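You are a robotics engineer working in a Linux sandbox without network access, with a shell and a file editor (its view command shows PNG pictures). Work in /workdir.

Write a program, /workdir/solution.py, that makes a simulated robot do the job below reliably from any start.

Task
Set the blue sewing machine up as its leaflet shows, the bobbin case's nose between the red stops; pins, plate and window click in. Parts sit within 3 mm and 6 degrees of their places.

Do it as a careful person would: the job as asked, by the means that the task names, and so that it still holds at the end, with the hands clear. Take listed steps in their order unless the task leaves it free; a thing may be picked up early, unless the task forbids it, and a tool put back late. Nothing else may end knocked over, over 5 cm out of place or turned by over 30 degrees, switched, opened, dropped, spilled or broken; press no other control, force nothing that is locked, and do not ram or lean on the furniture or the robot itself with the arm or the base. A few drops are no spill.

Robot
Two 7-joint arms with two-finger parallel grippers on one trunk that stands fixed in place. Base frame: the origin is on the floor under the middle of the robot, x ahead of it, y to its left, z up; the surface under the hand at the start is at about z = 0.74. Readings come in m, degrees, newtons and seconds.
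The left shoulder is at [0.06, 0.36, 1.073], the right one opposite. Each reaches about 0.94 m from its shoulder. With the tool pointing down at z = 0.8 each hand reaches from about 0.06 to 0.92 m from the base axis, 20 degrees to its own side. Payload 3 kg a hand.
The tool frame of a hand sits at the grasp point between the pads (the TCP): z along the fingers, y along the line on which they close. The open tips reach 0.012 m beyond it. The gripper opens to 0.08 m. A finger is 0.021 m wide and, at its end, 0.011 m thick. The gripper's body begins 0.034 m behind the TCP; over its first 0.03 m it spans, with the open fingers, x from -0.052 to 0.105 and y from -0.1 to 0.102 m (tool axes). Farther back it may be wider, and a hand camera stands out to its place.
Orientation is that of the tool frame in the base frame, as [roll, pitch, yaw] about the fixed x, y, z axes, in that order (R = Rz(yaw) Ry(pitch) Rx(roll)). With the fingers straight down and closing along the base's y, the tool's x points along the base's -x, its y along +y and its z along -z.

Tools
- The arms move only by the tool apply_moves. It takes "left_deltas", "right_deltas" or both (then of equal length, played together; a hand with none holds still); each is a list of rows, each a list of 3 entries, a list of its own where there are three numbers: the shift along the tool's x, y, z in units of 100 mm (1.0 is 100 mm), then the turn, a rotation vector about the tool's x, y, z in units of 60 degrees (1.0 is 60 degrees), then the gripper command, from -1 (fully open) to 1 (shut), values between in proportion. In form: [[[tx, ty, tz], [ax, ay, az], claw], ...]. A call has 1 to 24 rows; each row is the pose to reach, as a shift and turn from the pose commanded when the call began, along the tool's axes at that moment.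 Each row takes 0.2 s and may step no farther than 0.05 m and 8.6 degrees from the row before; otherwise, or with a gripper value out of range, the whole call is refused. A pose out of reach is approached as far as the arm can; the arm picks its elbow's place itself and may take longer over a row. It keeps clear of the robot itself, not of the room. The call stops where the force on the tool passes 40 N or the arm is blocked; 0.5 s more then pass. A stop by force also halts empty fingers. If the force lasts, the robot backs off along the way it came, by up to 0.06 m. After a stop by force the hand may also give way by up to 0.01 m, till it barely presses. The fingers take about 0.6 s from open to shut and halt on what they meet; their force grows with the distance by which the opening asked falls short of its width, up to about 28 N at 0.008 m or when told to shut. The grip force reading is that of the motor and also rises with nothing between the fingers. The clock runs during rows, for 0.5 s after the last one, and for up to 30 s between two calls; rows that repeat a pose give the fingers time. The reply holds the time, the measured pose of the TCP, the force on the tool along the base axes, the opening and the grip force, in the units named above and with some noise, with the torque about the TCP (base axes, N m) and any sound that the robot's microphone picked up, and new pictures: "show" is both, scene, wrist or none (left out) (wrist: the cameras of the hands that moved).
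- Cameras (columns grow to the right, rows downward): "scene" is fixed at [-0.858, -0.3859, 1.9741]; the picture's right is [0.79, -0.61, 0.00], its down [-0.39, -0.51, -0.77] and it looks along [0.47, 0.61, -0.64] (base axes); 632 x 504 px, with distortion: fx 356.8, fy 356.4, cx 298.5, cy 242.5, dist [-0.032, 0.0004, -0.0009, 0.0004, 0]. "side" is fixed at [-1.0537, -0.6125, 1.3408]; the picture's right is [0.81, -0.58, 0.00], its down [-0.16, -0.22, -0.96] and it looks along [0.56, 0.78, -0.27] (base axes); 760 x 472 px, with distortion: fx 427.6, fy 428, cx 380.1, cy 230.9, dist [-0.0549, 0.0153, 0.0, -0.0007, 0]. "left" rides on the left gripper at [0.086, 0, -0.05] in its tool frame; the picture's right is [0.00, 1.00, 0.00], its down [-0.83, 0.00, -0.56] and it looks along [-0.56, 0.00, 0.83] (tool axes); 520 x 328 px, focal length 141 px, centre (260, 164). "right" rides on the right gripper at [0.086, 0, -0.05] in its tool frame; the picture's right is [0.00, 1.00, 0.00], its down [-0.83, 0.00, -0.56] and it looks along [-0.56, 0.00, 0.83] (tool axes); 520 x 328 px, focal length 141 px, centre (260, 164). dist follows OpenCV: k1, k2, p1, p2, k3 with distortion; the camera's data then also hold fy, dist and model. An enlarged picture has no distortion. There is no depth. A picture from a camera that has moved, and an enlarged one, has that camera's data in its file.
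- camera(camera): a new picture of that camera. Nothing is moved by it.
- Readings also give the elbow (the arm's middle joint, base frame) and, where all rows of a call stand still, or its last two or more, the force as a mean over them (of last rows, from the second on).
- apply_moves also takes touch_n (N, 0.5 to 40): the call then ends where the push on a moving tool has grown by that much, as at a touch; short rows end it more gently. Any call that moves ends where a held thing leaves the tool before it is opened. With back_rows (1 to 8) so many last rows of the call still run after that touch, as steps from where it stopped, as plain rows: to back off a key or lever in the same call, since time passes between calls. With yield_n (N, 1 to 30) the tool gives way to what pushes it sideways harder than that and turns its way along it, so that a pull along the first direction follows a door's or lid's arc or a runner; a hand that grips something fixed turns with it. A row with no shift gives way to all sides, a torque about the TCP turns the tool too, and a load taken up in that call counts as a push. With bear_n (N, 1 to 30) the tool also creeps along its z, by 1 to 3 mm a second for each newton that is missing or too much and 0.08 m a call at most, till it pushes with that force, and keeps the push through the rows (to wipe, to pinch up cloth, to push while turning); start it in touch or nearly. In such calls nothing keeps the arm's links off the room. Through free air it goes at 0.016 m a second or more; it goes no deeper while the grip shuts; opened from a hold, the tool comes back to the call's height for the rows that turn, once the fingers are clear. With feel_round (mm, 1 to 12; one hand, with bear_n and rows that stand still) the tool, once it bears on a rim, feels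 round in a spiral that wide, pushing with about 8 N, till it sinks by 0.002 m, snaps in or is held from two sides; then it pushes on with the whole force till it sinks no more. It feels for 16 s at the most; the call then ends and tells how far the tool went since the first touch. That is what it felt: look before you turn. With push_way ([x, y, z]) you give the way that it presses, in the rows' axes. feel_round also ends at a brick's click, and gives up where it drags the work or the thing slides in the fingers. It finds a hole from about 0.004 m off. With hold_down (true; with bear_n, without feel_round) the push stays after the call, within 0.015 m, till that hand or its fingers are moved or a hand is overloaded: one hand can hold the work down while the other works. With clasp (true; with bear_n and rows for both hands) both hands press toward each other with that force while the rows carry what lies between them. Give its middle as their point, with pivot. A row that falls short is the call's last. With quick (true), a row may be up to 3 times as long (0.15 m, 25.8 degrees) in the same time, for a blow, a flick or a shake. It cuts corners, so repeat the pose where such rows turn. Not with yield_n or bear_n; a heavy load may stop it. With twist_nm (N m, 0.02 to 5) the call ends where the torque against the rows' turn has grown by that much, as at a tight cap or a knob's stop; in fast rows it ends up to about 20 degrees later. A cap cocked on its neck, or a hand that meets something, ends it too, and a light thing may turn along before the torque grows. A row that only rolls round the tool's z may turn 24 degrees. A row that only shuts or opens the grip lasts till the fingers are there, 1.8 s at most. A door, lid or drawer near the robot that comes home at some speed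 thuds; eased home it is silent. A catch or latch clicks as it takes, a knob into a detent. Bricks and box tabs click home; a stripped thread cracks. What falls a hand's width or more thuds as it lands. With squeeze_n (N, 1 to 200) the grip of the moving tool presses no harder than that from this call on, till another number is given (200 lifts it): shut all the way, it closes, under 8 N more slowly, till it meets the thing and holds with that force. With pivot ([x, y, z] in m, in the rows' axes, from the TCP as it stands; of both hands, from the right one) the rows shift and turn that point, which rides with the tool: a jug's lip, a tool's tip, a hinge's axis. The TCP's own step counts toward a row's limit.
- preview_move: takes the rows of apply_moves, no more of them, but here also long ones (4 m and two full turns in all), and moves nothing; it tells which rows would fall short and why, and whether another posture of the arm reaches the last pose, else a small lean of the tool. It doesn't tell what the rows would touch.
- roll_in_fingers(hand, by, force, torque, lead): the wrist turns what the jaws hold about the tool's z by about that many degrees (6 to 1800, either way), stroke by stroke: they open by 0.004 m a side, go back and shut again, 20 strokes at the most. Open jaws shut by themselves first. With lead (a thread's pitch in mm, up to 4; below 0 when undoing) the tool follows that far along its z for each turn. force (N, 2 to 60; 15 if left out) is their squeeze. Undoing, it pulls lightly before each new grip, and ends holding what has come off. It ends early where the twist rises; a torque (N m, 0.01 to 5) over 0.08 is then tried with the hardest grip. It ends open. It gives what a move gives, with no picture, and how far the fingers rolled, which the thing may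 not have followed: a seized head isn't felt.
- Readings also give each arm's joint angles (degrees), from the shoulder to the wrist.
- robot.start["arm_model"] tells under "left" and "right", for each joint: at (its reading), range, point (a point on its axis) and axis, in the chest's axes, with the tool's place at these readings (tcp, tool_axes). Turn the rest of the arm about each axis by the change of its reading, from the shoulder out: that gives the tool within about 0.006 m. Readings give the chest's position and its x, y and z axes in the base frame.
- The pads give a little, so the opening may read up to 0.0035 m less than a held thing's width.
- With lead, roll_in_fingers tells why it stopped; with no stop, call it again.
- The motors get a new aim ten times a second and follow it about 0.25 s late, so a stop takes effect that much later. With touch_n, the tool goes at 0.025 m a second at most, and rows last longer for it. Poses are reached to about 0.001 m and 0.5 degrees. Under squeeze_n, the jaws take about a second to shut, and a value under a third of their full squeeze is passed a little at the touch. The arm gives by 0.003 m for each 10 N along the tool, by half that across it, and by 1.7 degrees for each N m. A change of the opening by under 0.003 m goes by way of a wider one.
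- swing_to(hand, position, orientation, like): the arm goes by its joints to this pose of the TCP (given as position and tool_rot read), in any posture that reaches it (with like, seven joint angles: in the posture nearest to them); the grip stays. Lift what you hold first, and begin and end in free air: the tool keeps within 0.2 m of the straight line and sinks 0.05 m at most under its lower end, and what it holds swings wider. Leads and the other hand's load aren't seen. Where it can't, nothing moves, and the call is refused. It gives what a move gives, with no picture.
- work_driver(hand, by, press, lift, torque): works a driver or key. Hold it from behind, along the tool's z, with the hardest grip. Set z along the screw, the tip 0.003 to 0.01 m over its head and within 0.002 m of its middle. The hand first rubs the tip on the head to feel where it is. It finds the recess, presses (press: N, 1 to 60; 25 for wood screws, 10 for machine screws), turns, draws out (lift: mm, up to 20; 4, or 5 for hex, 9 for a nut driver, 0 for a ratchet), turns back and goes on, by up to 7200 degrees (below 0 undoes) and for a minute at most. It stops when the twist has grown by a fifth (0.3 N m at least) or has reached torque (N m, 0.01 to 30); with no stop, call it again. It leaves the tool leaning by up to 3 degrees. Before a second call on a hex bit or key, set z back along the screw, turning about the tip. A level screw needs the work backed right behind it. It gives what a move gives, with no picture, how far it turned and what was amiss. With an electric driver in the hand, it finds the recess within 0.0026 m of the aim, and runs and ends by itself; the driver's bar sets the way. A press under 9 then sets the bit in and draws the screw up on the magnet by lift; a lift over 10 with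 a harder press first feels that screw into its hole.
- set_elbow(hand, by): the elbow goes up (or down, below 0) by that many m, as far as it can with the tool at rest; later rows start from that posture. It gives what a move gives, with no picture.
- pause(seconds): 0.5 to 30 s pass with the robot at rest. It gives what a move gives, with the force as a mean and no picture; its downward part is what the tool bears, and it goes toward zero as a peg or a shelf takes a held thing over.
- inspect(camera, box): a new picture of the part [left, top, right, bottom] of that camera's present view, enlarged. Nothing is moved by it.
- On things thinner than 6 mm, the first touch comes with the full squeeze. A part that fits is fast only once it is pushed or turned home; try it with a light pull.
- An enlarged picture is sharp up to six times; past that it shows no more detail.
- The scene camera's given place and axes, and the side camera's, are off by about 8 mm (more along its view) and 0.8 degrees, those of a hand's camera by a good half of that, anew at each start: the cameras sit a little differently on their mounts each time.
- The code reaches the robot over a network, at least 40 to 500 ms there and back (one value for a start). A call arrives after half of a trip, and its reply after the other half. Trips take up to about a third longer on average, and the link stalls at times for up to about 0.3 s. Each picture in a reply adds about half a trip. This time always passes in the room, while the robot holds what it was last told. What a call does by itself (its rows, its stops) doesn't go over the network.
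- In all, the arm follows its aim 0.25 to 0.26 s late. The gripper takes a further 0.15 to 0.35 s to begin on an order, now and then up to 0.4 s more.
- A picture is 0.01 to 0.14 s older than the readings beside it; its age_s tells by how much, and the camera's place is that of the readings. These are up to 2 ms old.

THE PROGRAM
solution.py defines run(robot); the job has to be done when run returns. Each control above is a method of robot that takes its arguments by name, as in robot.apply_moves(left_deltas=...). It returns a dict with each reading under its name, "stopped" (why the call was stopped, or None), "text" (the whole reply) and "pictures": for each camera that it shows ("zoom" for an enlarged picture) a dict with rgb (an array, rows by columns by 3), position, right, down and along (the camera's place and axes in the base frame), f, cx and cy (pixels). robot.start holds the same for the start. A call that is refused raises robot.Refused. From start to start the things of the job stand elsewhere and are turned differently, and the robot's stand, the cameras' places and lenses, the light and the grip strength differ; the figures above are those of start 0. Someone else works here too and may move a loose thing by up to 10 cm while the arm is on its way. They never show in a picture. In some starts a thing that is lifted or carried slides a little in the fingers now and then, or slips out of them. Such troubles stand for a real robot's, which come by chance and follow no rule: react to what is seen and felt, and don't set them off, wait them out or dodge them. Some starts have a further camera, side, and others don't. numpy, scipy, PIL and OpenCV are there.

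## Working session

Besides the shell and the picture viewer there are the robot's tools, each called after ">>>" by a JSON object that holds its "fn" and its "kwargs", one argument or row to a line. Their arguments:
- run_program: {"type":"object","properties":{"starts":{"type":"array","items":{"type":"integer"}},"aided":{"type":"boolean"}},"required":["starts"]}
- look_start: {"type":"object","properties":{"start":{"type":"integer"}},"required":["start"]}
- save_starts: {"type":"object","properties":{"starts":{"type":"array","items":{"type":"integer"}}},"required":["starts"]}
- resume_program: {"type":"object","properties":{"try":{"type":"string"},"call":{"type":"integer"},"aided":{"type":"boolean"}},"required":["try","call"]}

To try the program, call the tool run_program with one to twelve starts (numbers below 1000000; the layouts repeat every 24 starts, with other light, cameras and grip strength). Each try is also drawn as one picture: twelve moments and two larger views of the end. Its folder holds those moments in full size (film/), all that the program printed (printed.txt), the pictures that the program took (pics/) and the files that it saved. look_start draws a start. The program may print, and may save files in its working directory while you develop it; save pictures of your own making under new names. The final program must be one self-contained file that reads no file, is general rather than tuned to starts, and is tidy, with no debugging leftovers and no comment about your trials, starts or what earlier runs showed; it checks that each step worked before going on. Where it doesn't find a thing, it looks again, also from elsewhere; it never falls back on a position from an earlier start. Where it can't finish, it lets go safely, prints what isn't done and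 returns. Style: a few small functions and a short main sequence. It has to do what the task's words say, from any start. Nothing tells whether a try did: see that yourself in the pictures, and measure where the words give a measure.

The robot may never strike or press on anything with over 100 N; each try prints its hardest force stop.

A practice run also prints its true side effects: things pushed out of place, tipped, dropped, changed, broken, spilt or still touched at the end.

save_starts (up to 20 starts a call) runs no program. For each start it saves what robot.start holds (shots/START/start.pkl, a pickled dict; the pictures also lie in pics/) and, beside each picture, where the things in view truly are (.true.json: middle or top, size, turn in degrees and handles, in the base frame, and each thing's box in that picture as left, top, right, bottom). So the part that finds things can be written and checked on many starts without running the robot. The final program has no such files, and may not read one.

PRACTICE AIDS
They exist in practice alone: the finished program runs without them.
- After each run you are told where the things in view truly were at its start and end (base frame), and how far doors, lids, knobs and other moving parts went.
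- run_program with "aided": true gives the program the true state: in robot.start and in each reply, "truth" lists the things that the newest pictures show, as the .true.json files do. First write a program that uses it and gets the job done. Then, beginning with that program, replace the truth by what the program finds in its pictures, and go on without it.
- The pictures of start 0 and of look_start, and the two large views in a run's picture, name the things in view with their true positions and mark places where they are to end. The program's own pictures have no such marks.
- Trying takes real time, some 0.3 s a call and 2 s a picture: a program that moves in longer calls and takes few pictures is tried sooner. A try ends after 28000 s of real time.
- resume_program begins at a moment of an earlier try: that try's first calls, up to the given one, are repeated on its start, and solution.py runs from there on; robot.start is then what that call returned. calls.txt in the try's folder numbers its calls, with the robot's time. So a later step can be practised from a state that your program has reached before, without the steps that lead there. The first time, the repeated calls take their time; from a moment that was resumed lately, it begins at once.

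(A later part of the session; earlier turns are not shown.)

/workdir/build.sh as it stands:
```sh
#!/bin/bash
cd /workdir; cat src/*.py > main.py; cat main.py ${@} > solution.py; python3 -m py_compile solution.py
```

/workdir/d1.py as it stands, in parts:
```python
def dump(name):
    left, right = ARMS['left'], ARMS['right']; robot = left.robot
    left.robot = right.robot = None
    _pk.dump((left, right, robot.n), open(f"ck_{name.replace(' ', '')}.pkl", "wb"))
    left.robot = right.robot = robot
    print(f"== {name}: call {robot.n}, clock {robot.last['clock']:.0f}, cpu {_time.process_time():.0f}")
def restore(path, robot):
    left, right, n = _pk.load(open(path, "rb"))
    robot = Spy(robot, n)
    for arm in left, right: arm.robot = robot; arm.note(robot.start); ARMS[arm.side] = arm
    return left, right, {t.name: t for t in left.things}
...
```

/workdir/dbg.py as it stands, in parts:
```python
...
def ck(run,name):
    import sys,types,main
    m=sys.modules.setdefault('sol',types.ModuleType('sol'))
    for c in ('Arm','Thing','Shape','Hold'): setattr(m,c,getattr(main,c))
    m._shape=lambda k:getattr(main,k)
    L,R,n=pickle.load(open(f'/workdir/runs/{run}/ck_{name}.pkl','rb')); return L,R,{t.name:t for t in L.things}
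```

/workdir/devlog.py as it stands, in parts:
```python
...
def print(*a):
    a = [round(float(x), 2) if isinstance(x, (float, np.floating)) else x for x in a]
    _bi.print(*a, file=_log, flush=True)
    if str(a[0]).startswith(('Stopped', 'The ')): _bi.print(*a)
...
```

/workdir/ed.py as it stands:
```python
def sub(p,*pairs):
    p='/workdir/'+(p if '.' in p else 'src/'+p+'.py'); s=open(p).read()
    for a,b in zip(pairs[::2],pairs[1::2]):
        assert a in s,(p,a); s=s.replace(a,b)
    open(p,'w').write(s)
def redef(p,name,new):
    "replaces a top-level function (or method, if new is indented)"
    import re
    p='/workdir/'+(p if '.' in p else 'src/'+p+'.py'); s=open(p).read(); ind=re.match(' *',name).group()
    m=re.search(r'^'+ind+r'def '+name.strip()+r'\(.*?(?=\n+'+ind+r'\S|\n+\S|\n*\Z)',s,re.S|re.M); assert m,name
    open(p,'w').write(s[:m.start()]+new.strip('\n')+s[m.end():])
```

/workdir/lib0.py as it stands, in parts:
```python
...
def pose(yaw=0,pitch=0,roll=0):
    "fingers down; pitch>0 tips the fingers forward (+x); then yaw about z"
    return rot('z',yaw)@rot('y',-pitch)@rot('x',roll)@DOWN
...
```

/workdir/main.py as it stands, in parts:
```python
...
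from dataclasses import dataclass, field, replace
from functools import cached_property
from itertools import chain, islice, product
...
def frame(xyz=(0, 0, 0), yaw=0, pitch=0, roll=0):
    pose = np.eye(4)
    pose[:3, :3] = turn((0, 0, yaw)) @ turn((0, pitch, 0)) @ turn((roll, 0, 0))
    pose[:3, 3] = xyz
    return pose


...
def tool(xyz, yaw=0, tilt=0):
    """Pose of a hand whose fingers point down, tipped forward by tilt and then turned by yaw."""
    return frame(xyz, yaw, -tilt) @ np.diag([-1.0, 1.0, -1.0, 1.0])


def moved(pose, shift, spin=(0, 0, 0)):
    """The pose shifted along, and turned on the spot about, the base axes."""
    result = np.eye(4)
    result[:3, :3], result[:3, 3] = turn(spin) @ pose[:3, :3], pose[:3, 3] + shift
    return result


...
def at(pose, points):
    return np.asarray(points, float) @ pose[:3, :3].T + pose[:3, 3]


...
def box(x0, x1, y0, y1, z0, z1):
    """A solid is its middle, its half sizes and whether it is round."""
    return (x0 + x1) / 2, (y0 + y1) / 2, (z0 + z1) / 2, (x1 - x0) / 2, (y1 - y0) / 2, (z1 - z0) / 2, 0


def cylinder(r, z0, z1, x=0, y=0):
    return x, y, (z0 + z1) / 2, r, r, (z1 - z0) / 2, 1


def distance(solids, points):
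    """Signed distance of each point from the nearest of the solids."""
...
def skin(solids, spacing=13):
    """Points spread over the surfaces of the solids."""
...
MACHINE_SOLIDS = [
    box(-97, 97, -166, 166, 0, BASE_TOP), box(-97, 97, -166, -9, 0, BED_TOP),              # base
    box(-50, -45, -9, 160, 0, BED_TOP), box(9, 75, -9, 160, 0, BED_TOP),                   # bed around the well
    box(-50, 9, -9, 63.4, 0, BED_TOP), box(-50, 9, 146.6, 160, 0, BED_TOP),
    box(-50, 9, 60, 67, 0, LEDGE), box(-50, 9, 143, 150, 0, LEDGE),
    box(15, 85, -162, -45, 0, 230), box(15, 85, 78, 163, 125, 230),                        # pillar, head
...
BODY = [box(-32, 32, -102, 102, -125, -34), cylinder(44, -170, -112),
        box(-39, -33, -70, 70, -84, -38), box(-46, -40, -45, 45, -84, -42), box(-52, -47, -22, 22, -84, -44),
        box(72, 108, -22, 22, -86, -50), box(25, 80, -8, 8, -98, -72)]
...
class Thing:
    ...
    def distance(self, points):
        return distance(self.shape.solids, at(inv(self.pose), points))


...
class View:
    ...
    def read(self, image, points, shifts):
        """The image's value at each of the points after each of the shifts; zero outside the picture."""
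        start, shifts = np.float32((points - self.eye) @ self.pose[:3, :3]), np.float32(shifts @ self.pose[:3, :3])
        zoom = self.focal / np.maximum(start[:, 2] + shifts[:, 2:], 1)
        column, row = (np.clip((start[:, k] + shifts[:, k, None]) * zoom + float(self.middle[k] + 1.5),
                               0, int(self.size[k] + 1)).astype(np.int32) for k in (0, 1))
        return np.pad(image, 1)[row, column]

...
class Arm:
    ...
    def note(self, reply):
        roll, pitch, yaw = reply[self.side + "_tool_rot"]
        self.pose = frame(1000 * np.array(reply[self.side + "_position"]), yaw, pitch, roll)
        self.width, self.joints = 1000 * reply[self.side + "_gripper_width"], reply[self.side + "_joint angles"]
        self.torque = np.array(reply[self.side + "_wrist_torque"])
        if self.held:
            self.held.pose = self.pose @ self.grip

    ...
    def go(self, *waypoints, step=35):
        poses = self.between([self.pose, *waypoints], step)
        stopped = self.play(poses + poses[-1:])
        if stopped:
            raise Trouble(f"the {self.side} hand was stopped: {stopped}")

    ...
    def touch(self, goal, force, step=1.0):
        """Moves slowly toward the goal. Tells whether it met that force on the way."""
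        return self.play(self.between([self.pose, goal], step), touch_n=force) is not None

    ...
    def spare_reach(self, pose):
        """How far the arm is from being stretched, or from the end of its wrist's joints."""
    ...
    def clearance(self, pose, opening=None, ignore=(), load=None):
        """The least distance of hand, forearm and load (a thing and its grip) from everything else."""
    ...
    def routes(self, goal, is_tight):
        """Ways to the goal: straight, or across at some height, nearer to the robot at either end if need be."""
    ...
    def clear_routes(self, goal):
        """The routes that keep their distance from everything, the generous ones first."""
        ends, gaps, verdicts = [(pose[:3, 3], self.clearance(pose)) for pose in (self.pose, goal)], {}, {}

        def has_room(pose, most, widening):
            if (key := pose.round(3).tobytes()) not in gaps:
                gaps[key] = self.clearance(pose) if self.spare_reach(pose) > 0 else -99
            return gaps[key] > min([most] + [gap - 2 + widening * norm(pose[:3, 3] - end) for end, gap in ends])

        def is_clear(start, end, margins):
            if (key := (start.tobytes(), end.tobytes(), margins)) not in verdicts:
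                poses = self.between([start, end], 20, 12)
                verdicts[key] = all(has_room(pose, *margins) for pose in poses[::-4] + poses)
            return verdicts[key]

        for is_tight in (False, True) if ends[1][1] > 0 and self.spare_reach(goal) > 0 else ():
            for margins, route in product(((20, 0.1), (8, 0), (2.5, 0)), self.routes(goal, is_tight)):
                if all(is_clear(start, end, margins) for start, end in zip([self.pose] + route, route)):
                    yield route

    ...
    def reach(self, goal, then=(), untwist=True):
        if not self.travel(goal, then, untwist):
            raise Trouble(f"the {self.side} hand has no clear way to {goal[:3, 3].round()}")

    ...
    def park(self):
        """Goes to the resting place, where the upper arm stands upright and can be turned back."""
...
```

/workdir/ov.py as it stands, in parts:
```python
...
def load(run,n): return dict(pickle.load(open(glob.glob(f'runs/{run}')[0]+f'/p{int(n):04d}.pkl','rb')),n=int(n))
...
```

View /workdir/runs/048_start60/film.png

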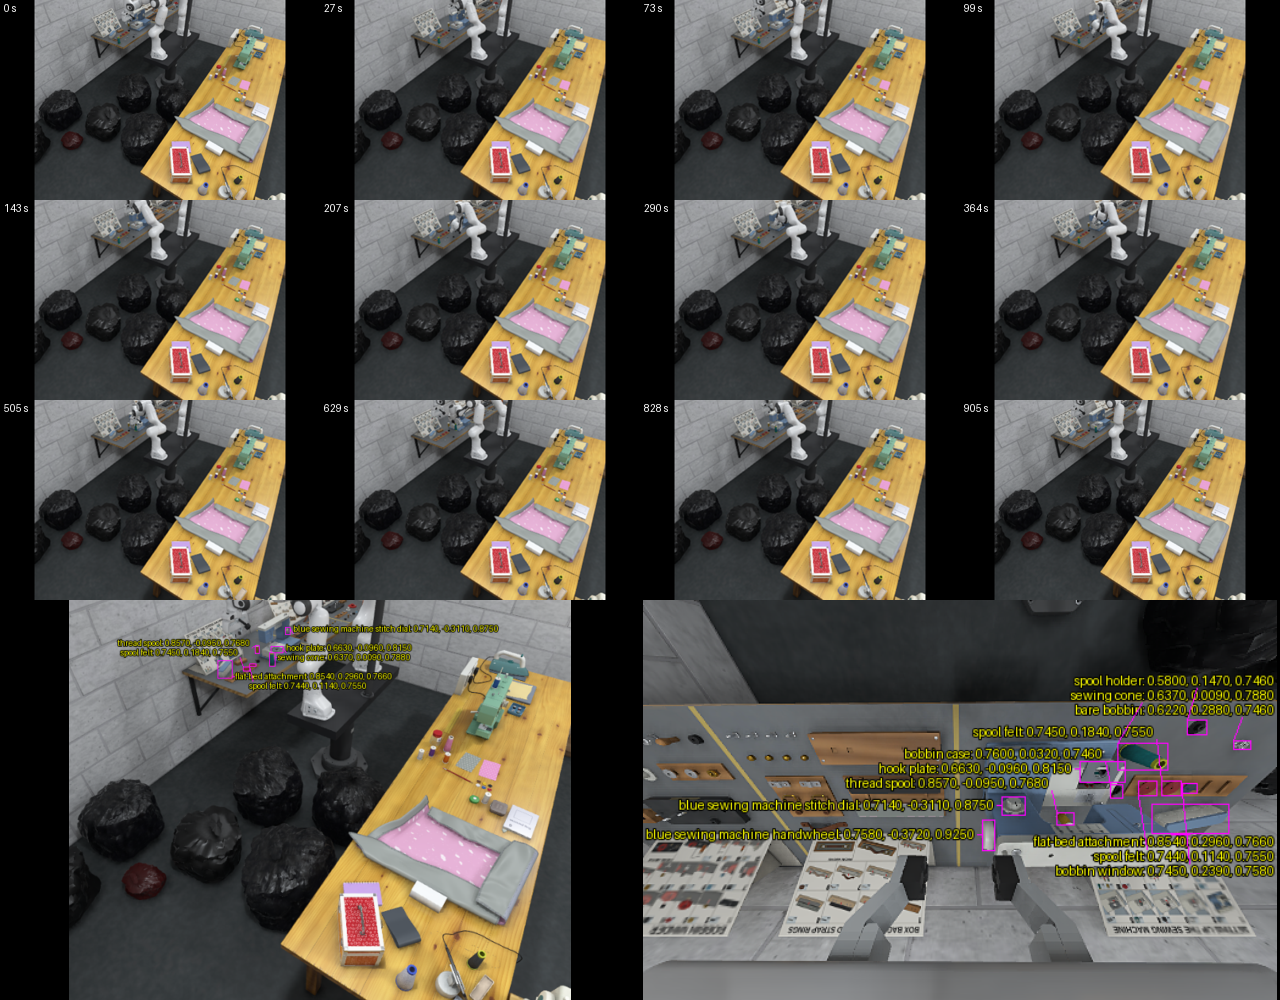

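```bash
cd /workdir && cat > d2.py <<'EOF'
def run(robot):
    left, right, T = restore("/workdir/runs/047_start28/ck_hook.pkl", robot)
    M = T['machine'].pose; a = right; left.park(); a.opening = 20
    out = []
    a.reach(tool(at(M, (-120, 20, 300))))
    for z, tilt in ((130, 0), (160, 0), (185, 0), (150, -12), (170, 15)):
        for yaw in (-30, -20, -10, 0, 10, 20, 30):
            far = tool(at(M, (-125, 20, z)), yaw, tilt)
            near = far
            while a.clearance(moved(near, (4, 0, 0))) > 19: near = moved(near, (4, 0, 0))
            a.go(far, near)
            t0 = a.robot.pause(seconds=0.5)
            hit = a.touch(moved(near, (36, 0, 0)), 6, 2)
            r = a.robot.pause(seconds=0.5); a.note(r)
            F = np.subtract(r['right_force'], t0['right_force']); Tq = np.subtract(r['right_wrist_torque'], t0['right_wrist_torque'])
            r0 = np.cross(F, Tq) / (F @ F) * 1000; x = at(M, (14, 0, 0))[0]
            q = a.pose[:3, 3] + r0 + F / F[0] * (x - a.pose[0, 3] - r0[0])
            print(z, tilt, yaw, hit, 'clear', round(a.clearance(a.pose), 1), 'F', F, 'rel', at(inv(M), q).round(), 'tool', at(inv(a.pose), q).round())
            out.append((a.pose, F, Tq))
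            a.go(far)
    _pk.dump((M, out), open('probe.pkl', 'wb'))
    a.park()
EOF
./build.sh devlog.py d1.py d2.py
```

```text
(no output)
```

>>> {"fn": "resume_program", "kwargs": {
  "try": "047_start28",
  "call": 58
}}

```text
start 28: the program ran to its end; ended at 393 s after 181 calls; force stops 0; side effects: none; picture: runs/049_start28/film.png
truly, at the start (base frame, m): rotary hook middle [0.606, 0.027, 0.746], turned 94.0 degrees; bobbin case middle [0.566, 0.124, 0.746], turned 124.0 degrees; wound bobbin middle [0.595, 0.206, 0.746], turned -72.0 degrees; bare bobbin middle [0.567, 0.278, 0.746], turned -80.0 degrees; flat-bed attachment middle [0.783, 0.31, 0.766], turned -94.0 degrees; spool felt middle [0.687, 0.179, 0.755], turned -91.0 degrees; spool felt middle [0.685, 0.109, 0.755], turned -91.0 degrees; sewing cone middle [0.562, 0.399, 0.788], turned 119.0 degrees; thread spool middle [0.79, -0.059, 0.768], turned -96.0 degrees; spool holder middle [0.536, 0.191, 0.746], turned -104.0 degrees; hook plate middle [0.689, 0.314, 0.755], turned -91.0 degrees; bobbin window middle [0.688, 0.234, 0.758], turned -91.0 degrees; spool pin middle [0.791, 0.132, 0.793], turned -90.0 degrees; spool pin middle [0.791, 0.077, 0.793], turned -90.0 degrees; blue sewing machine stitch dial middle [0.665, -0.312, 0.875], turned to 0.0 degrees (shut 0.0, open 240.0); blue sewing machine middle [0.658, -0.2, 0.869], turned -90.0 degrees
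truly, at the end (base frame, m): rotary hook middle [0.606, 0.027, 0.746], turned 94.0 degrees; bobbin case middle [0.566, 0.124, 0.746], turned 124.0 degrees; wound bobbin middle [0.595, 0.206, 0.746], turned -72.0 degrees; bare bobbin middle [0.567, 0.278, 0.746], turned -80.0 degrees; flat-bed attachment middle [0.783, 0.31, 0.766], turned -94.0 degrees; spool felt middle [0.687, 0.179, 0.755], turned -91.0 degrees; spool felt middle [0.685, 0.109, 0.755], turned -91.0 degrees; sewing cone middle [0.562, 0.399, 0.788], turned 119.0 degrees; thread spool middle [0.79, -0.059, 0.768], turned -96.0 degrees; spool holder middle [0.536, 0.191, 0.746], turned -104.0 degrees; hook plate middle [0.689, 0.314, 0.755], turned -91.0 degrees; bobbin window middle [0.688, 0.234, 0.758], turned -91.0 degrees; spool pin middle [0.791, 0.132, 0.793], turned -90.0 degrees; blue sewing machine handwheel middle [0.708, -0.374, 0.925], turned to 0.0 degrees (shut 0.0, open 360.0); blue sewing machine stitch dial middle [0.665, -0.312, 0.875], turned to 0.0 degrees (shut 0.0, open 240.0); blue sewing machine middle [0.658, -0.199, 0.869], turned -90.0 degrees
truly, parts that move: blue sewing machine stitch dial turns from 0 (shut) to 240 (open) degrees: 0 at the start, 0 to 0 on the way, 0 at the end; blue sewing machine handwheel turns from 0 (shut) to 360 (open) degrees: 0 at the start, 0 to 0 on the way, 0 at the end
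solution.py:1641: RuntimeWarning: divide by zero encountered in divide
  q = a.pose[:3, 3] + r0 + F / F[0] * (x - a.pose[0, 3] - r0[0])
solution.py:1641: RuntimeWarning: invalid value encountered in divide
  q = a.pose[:3, 3] + r0 + F / F[0] * (x - a.pose[0, 3] - r0[0])
solution.py:57: RuntimeWarning: invalid value encountered in matmul
  return np.asarray(points, float) @ pose[:3, :3].T + pose[:3, 3]
```

```bash
cd /workdir && grep -E "clear" runs/049_start28/log.txt
```

```text
130 0 -30 True clear 4.0 F [0.9 0.2 1.2] rel [ 14.  21. 205.] tool [-71.  43. -76.]
130 0 -20 True clear -1.1 F [-1.  -0.5  0.7] rel [ 14.  69. 208.] tool [-53.  69. -78.]
130 0 -10 True clear 6.6 F [-0.8  0.2  0.9] rel [ 14.  60. 165.] tool [-57.  50. -33.]
130 0 0 True clear 2.3 F [-1.3 -2.   0.7] rel [ 14. 117. 123.] tool [-55.  97.   7.]
130 0 10 True clear 6.6 F [0.1 1.  1.3] rel [ 14. 488. 795.] tool [-146.  445. -665.]
130 0 20 True clear 5.9 F [-2.2  0.6 -0.1] rel [ 14. -55. 234.] tool [ -41.  -95. -102.]
130 0 30 True clear 0.5 F [-0.6  0.1  1.9] rel [14.  6. 13.] tool [-61. -52. 117.]
160 0 -30 True clear 4.5 F [ 0.3 -0.4  0.7] rel [ 14. -49. 331.] tool [-107.  -18. -171.]
160 0 -20 True clear -0.3 F [-1.7 -0.8  1.2] rel [ 14.  86. 154.] tool [-48.  86.   6.]
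160 0 -10 True clear 7.6 F [-0.5  0.   0. ] rel [14. 40. 79.] tool [-62.  31.  80.]
160 0 0 True clear 3.4 F [-0.4  0.1  0.5] rel [ 14. 168. 311.] tool [ -56.  147. -149.]
160 0 10 True clear 7.0 F [-2.1 -0.9  1.5] rel [ 14.   9. 195.] tool [-59. -22. -34.]
160 0 20 True clear 6.1 F [-0.5 -0.3 -1.3] rel [ 14. 101. 511.] tool [ -95.   53. -350.]
160 0 30 True clear 1.2 F [-1.9 -1.   1.6] rel [ 14.  48. 133.] tool [-83. -15.  27.]
185 0 -30 True clear -0.5 F [ 0.3 -1.   0. ] rel [  14. -374.  192.] tool [-265. -302.   -7.]
185 0 -20 True clear 4.4 F [-0.6  0.6  0.6] rel [ 14. -55. 155.] tool [-90. -47.  31.]
185 0 -10 True clear 4.8 F [ 0.2 -0.5 -0.8] rel [  14. -254. -269.] tool [-106. -261.  454.]
185 0 0 True clear -0.2 F [-0.8  0.6 -0.5] rel [ 14.   3. 237.] tool [-52. -18. -50.]
185 0 10 True clear -1.0 F [-1.   0.6 -0.3] rel [ 14.   1. 248.] tool [-50. -29. -62.]
185 0 20 True clear -1.6 F [ 0.4  0.5 -0.4] rel [ 14.  45. 106.] tool [-68.   3.  79.]
185 0 30 True clear -2.1 F [-0.7  0.7 -0.8] rel [ 14. -52. 206.] tool [ -30. -102.  -21.]
150 -12 -30 True clear 3.3 F [-1.4 -0.6  0.1] rel [ 14. 103. 222.] tool [-27. 121. -79.]
150 -12 -20 True clear 2.2 F [-0.6  1.   0.6] rel [ 14. -45. 131.] tool [-108.  -31.   -4.]
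150 -12 -10 True clear 8.8 F [-1.2  0.6  1. ] rel [ 14.  75. 198.] tool [-59.  68. -60.]
150 -12 0 True clear 7.4 F [ 0.   1.  -0.4] rel [nan nan nan] tool [nan nan nan]
150 -12 10 True clear 9.1 F [-1.2 -0.6  0.3] rel [ 14.   0. 303.] tool [ -43.  -33. -165.]
150 -12 20 True clear 4.8 F [-1.9  0.6 -0.4] rel [ 14.   4. 219.] tool [-60. -46. -84.]
150 -12 30 True clear 0.4 F [-2.4  0.4 -0.2] rel [ 14. -33. 203.] tool [-43. -94. -63.]
170 15 -30 True clear -3.0 F [-0.6 -1.1  0.7] rel [ 14. 158.  88.] tool [ 32. 154.  76.]
170 15 -20 True clear -5.7 F [-1.5  0.6 -0.1] rel [ 14. -12. 156.] tool [-57. -11.  30.]
170 15 -10 True clear -1.7 F [-2.2 -0.8 -0.4] rel [ 14.  50. 248.] tool [-59.  36. -66.]
170 15 0 True clear -0.3 F [ 0.6  0.  -0.6] rel [14. 46. 82.] tool [-14.  25.  95.]
170 15 10 True clear -1.2 F [0.7 0.7 0.8] rel [ 14.  35. 187.] tool [-46.   7.  -5.]
170 15 20 True clear -2.8 F [-1.2  0.7  0.2] rel [ 14. -59. 181.] tool [-25. -92.  -4.]
170 15 30 True clear -2.9 F [-1.2 -0.1 -0.1] rel [ 14. -39. 259.] tool [-50. -85. -77.]
```

```bash
cd /workdir && cat > t58.py <<'EOF'
from ov import *
M,out=pickle.load(open('probe.pkl','rb'))
L,R,T=ck('047_start60','push'); M2=T['machine'].pose
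poses=[inv(M)@o[0] for o in out]+[inv(M2)@frame(xyz,y,p,r) for xyz,(r,p,y) in (((871.8+1.3,-142.9,914.8),(-175.1,-11.2,-7.7)),((870.1+.5,-142.6,922.9),(-175.5,-10.6,-8.4)))]
pts=skin([s for s in MACHINE_SOLIDS if s[2]+s[5]>100],3)
near=[]
for P in poses:
    q=at(inv(P),pts); near.append(q[distance(BODY,q)<30])
def gaps(body): return np.array([distance(body,q).min() for q in near])
print(gaps(BODY).round(1))
def body(x): return [box(-32,32,-102,102,-125,-34),cylinder(44,-170,-112),box(-x[0],-30,-x[1],x[2],-x[3],-x[4]),box(-x[5],-30,-x[6],x[7],-x[8],-x[9])]
for seed in (0,1):
    r=differential_evolution(lambda x:(np.minimum(gaps(body(x))**2,25)).sum(),[(40,62),(0,100),(0,100),(60,140),(34,110)]*2,maxiter=120,popsize=8,seed=seed,polish=False,tol=.001)
    print(r.fun,r.x.round()); print(gaps(body(r.x)).round(1))
EOF
time python3 t58.py
```

```text
Traceback (most recent call last):
  File "/workdir/t58.py", line 2, in <module>
    M,out=pickle.load(open('probe.pkl','rb'))
                      ~~~~^^^^^^^^^^^^^^^^^^
FileNotFoundError: [Errno 2] No such file or directory: 'probe.pkl'

real	0m0.479s
user	0m0.630s
sys	0m0.036s
```

```bash
cd /workdir && sed -i "s#open('probe.pkl'#open('runs/049_start28/probe.pkl'#" t58.py && time python3 t58.py
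```

```text
[ 4.  -0.8  6.6  2.3  6.6  6.   0.7  4.5 -0.2  7.6  3.4  7.   6.3  1.8 -0.2  4.4  4.8 -0.2 -0.7 -0.6 -1.3  2.3  2.2  8.8  7.5  9.2  4.1 -0.2 -2.2 -5.8 -1.5  0.1 -0.2
 -1.6 -1.4  9.7  9.5]
40.45413508805247 [61. 96. 93. 68. 68. 54. 20. 55. 82. 54.]
[ 0.3 -0.8  0.3 -0.1 -0.1  0.1  0.4  0.3 -0.2  0.1 -0.   0.3 -0.2  0.  -0.2  0.  -0.3  0.4 -0.2 -0.6 -1.3 -0.1 -0.1  0.   0.  -0.1 -0.1 -0.2 -2.2 -5.8 -1.5  0.1 -0.2
 -1.6 -1.4 -0.  -0.1]
40.462562223315196 [61. 97. 93. 65. 65. 54. 22. 56. 96. 54.]
[ 0.2 -0.8  0.3 -0.1 -0.2  0.1  0.3  0.2 -0.2  0.  -0.   0.3 -0.2  0.  -0.2 -0.1 -0.3  0.4 -0.2 -0.6 -1.3 -0.1 -0.1 -0.   0.  -0.2 -0.2 -0.2 -2.2 -5.8 -1.5  0.3 -0.
 -1.6 -1.4  0.1 -0.2]
real	1m55.329s
user	1m55.416s
sys	0m0.052s
```

```bash
cd /workdir && python3 - <<'EOF'
s=open('t58.py').read()
s=s[:s.index('def body')]+'''
near=[q[distance(BODY,q)<17] for q in near]
def body(x): return [box(-x[10],32,-102,102,-125,-34),cylinder(44,-170,-112),box(-x[0],0,-x[1],x[2],-x[4]-x[3],-x[4]),box(-x[5],0,-x[6],x[7],-x[9]-x[8],-x[9])]
import sys
seed=int(sys.argv[1])
r=differential_evolution(lambda x:(np.minimum(gaps(body(x))**2,36)).sum(),[(40,62),(0,100),(0,100),(20,90),(34,110)]*2+[(22,36)],maxiter=120,popsize=8,seed=seed,polish=False,tol=.001)
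print(r.fun,r.x.round()); print(gaps(body(r.x)).round(1))
'''
open('t58.py','w').write(s)
EOF
(OMP_NUM_THREADS=1 python3 t58.py 0 > a0.txt & OMP_NUM_THREADS=1 python3 t58.py 1 > a1.txt; wait); cat a0.txt; tail -3 a1.txt
```

```text
[ 4.  -0.8  6.6  2.3  6.6  6.   0.7  4.5 -0.2  7.6  3.4  7.   6.3  1.8 -0.2  4.4  4.8 -0.2 -0.7 -0.6 -1.3  2.3  2.2  8.8  7.5  9.2  4.1 -0.2 -2.2 -5.8 -1.5  0.1 -0.2
 -1.6 -1.4  9.7  9.5]
37.43481621943604 [49. 75. 81. 38. 55. 55.  5. 61. 73. 54. 24.]
[-0.2  0.2 -0.4 -0.3  0.3 -0.4 -0.4  0.3  1.   0.1 -0.   0.8 -0.5  0.4  0.2 -0.3  0.3  1.1  0.4 -0.4  0.  -0.1 -0.2 -0.9 -0.3  1.3  0.   0.4 -2.2 -1.7 -2.3 -0.4 -2.7
 -1.9  1.5  1.8  0.4]
39.333130154052284 [55. 19. 67. 33. 54. 50. 72. 80. 26. 67. 29.]
[-0.1 -0.6 -0.6  0.4 -0.2 -0.7 -0.1  0.3  0.3  0.2  0.6  0.  -0.5  0.3 -0.  -0.2  0.4  1.1  0.5  1.5  1.3 -0.3 -0.3 -0.2  0.7  0.7 -0.1  0.6 -2.2 -4.  -2.5  0.  -0.2
  0.6  0.9  0.9  0.3]
```

```bash
cd /workdir && python3 - <<'EOF'
from ed import *
sub('b_shapes','''        box(-39, -33, -70, 70, -84, -38), box(-46, -40, -45, 45, -84, -42), box(-52, -47, -22, 22, -84, -44),''',
'''        box(-44, -33, -45, 45, -60, -43), box(-50, -33, -75, 80, -93, -55), box(-55, -50, -20, 65, -90, -54),''')
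sub('d_arm','''        for is_tight in (False, True) if ends[1][1] > 0 and self.spare_reach(goal) > 0 else ():
            for margins, route in product(((20, 0.1), (8, 0), (2.5, 0)), self.routes(goal, is_tight)):
                if all''','''        routes = cache(lambda is_tight: self.routes(goal, is_tight))
        tries = ((20, 0.1), False), ((8, 0), False), ((8, 0), True), ((2.5, 0), False), ((2.5, 0), True)
        for margins, is_tight in tries if ends[1][1] > 0 and self.spare_reach(goal) > 0 else ():
            for route in routes(is_tight):
                if all''')
sub('a_geo','import cached_property','import cache, cached_property')
EOF
./build.sh; time OMP_NUM_THREADS=1 python3 fake.py 12 18 0 23
```

```text
-- 12 cpu 176
hook      len  278 high    0 zmax 110 xmin  -93 l75/27:12
bbin case len  474 high    0 zmax 110 xmin  -70 l135/-40:0 l0/27:5
nd bobbin len  403 high    0 zmax  83 xmin  -75 l0/27:12
plate     len  532 high    0 zmax 114 xmin  -76 l0/27:6
window    len  482 high    0 zmax  94 xmin  -32 l0/27:2
ttachment len  781 high    0 zmax  52 xmin -132 l90/27:7 l270/0:12
push l60/0:12 r90/-15:12 S8[179, -6, -2] S6[181, -14, -1] S7[180, -12, -1] S2[181, -20, -1] S2[180, -22, 6] S-3[176, -25, 6] S-1[183, -15, -10] S-5[183, -22, -11] FAIL the right hand has no clear way to [862. -66. 857.][111. 186.  28.]
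right pin len  913 high  637 zmax 265 xmin  -50 l0/40:12
left pin  len  816 high  550 zmax 263 xmin -102 l0/40:12
left felt len  855 high  464 zmax 337 xmin  -70 l30/-10:5 r90/-10:3
ight felt len  881 high  475 zmax 337 xmin -129 l0/-10:5 r90/-10:3
spool     len 1015 high  619 zmax 337 xmin  -70 l88/36:11 r105/-35:12
cone      len    0 high    0 zmax   0 xmin    0 !! neither hand can get at the cone. FAIL
re bobbin len  999 high  474 zmax 280 xmin -121 r225/-35:8
ol holder len  785 high  576 zmax 337 xmin -128 r75/-35:12
-- 18 cpu 129
hook      len  266 high    0 zmax 110 xmin  -96 l255/27:12
bbin case len  460 high    0 zmax 110 xmin  -88 l-45/15:11 l0/27:5
nd bobbin len  417 high    0 zmax  83 xmin  -71 l330/27:8
plate     len  540 high    0 zmax  94 xmin -103 l0/27:6
window    len  411 high    0 zmax 112 xmin  -71 l180/27:1
ttachment len  697 high    0 zmax  52 xmin -148 l90/0:12
push r150/-15:12 S26[172, -6, 6] S27[185, -10, 8] S27[177, -10, 7] S22[183, -14, 9] S19[185, -7, 15] S12[192, -10, 16] S17[183, -11, 2] S14[185, -18, -1][ 95. 197.  28.]
right pin len  901 high  637 zmax 266 xmin  -50 l270/30:11
left pin  len  792 high  559 zmax 265 xmin  -50 l0/40:12
left felt len  725 high  620 zmax 368 xmin  -31 r30/0:5
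ight felt len  680 high  573 zmax 337 xmin   21 r0/0:5
spool     len 1181 high  416 zmax 337 xmin -110 l105/27:7 r105/-35:12
cone      len  668 high  559 zmax 349 xmin  -70 r0/-35:12
re bobbin len 1128 high 1019 zmax 295 xmin  -71 r105/-45:6
ol holder len  743 high  564 zmax 360 xmin -112 r0/-35:12
-- 0 cpu 56
hook      len  286 high    0 zmax  83 xmin -105 l210/27:12
bbin case len  382 high    0 zmax 110 xmin  -88 l0/27:12
nd bobbin len  421 high    0 zmax  83 xmin  -97 l45/27:12
plate     len  524 high    0 zmax 114 xmin  -74 l0/27:6
window    len  479 high    0 zmax  94 xmin  -37 l0/27:2
ttachment len  675 high    0 zmax  52 xmin -151 l90/10:11
right pin len  956 high  637 zmax 265 xmin  -50 l330/40:12
left pin  len  850 high  547 zmax 263 xmin -100 l0/40:12
left felt len  926 high  569 zmax 366 xmin  -70 l30/0:5 r135/-10:10
ight felt len  764 high  659 zmax 368 xmin  -24 r45/0:5
spool     len  706 high  584 zmax 337 xmin   49 r315/-45:5
cone      len 1082 high  464 zmax 349 xmin  -70 l90/0:12 r90/-35:12
re bobbin len 1035 high  493 zmax 280 xmin -121 r255/-35:10
ol holder len  702 high  599 zmax 337 xmin  -87 r120/-35:12
-- 23 cpu 55
hook      len  512 high    0 zmax 110 xmin -131 l105/27:12
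bbin case len  259 high    0 zmax 110 xmin -133 l0/27:12
nd bobbin len  438 high    0 zmax  83 xmin -146 l345/27:12
plate     len  551 high    0 zmax 114 xmin  -77 l0/27:6
window    len  470 high    0 zmax  94 xmin  -76 l0/27:2
ttachment len  824 high    0 zmax  89 xmin -150 l270/0:11 l270/0:12
right pin len  906 high  637 zmax 265 xmin  -50 l0/40:11
left pin  len  818 high  553 zmax 263 xmin -104 l15/40:9
left felt len 1039 high  595 zmax 337 xmin -110 l30/0:5 r150/-10:5
ight felt len 1059 high  663 zmax 337 xmin -110 l0/0:5 r150/-10:5
spool     len  763 high  552 zmax 337 xmin  -96 r0/-35:12
cone      len 1231 high  411 zmax 337 xmin -146 l0/0:12 r105/-35:12
re bobbin len  910 high  452 zmax 280 xmin -121 r210/-35:12
ol holder len  770 high  632 zmax 337 xmin -100 r165/-35:11
real	3m52.208s
user	6m56.296s
sys	0m0.138s
```

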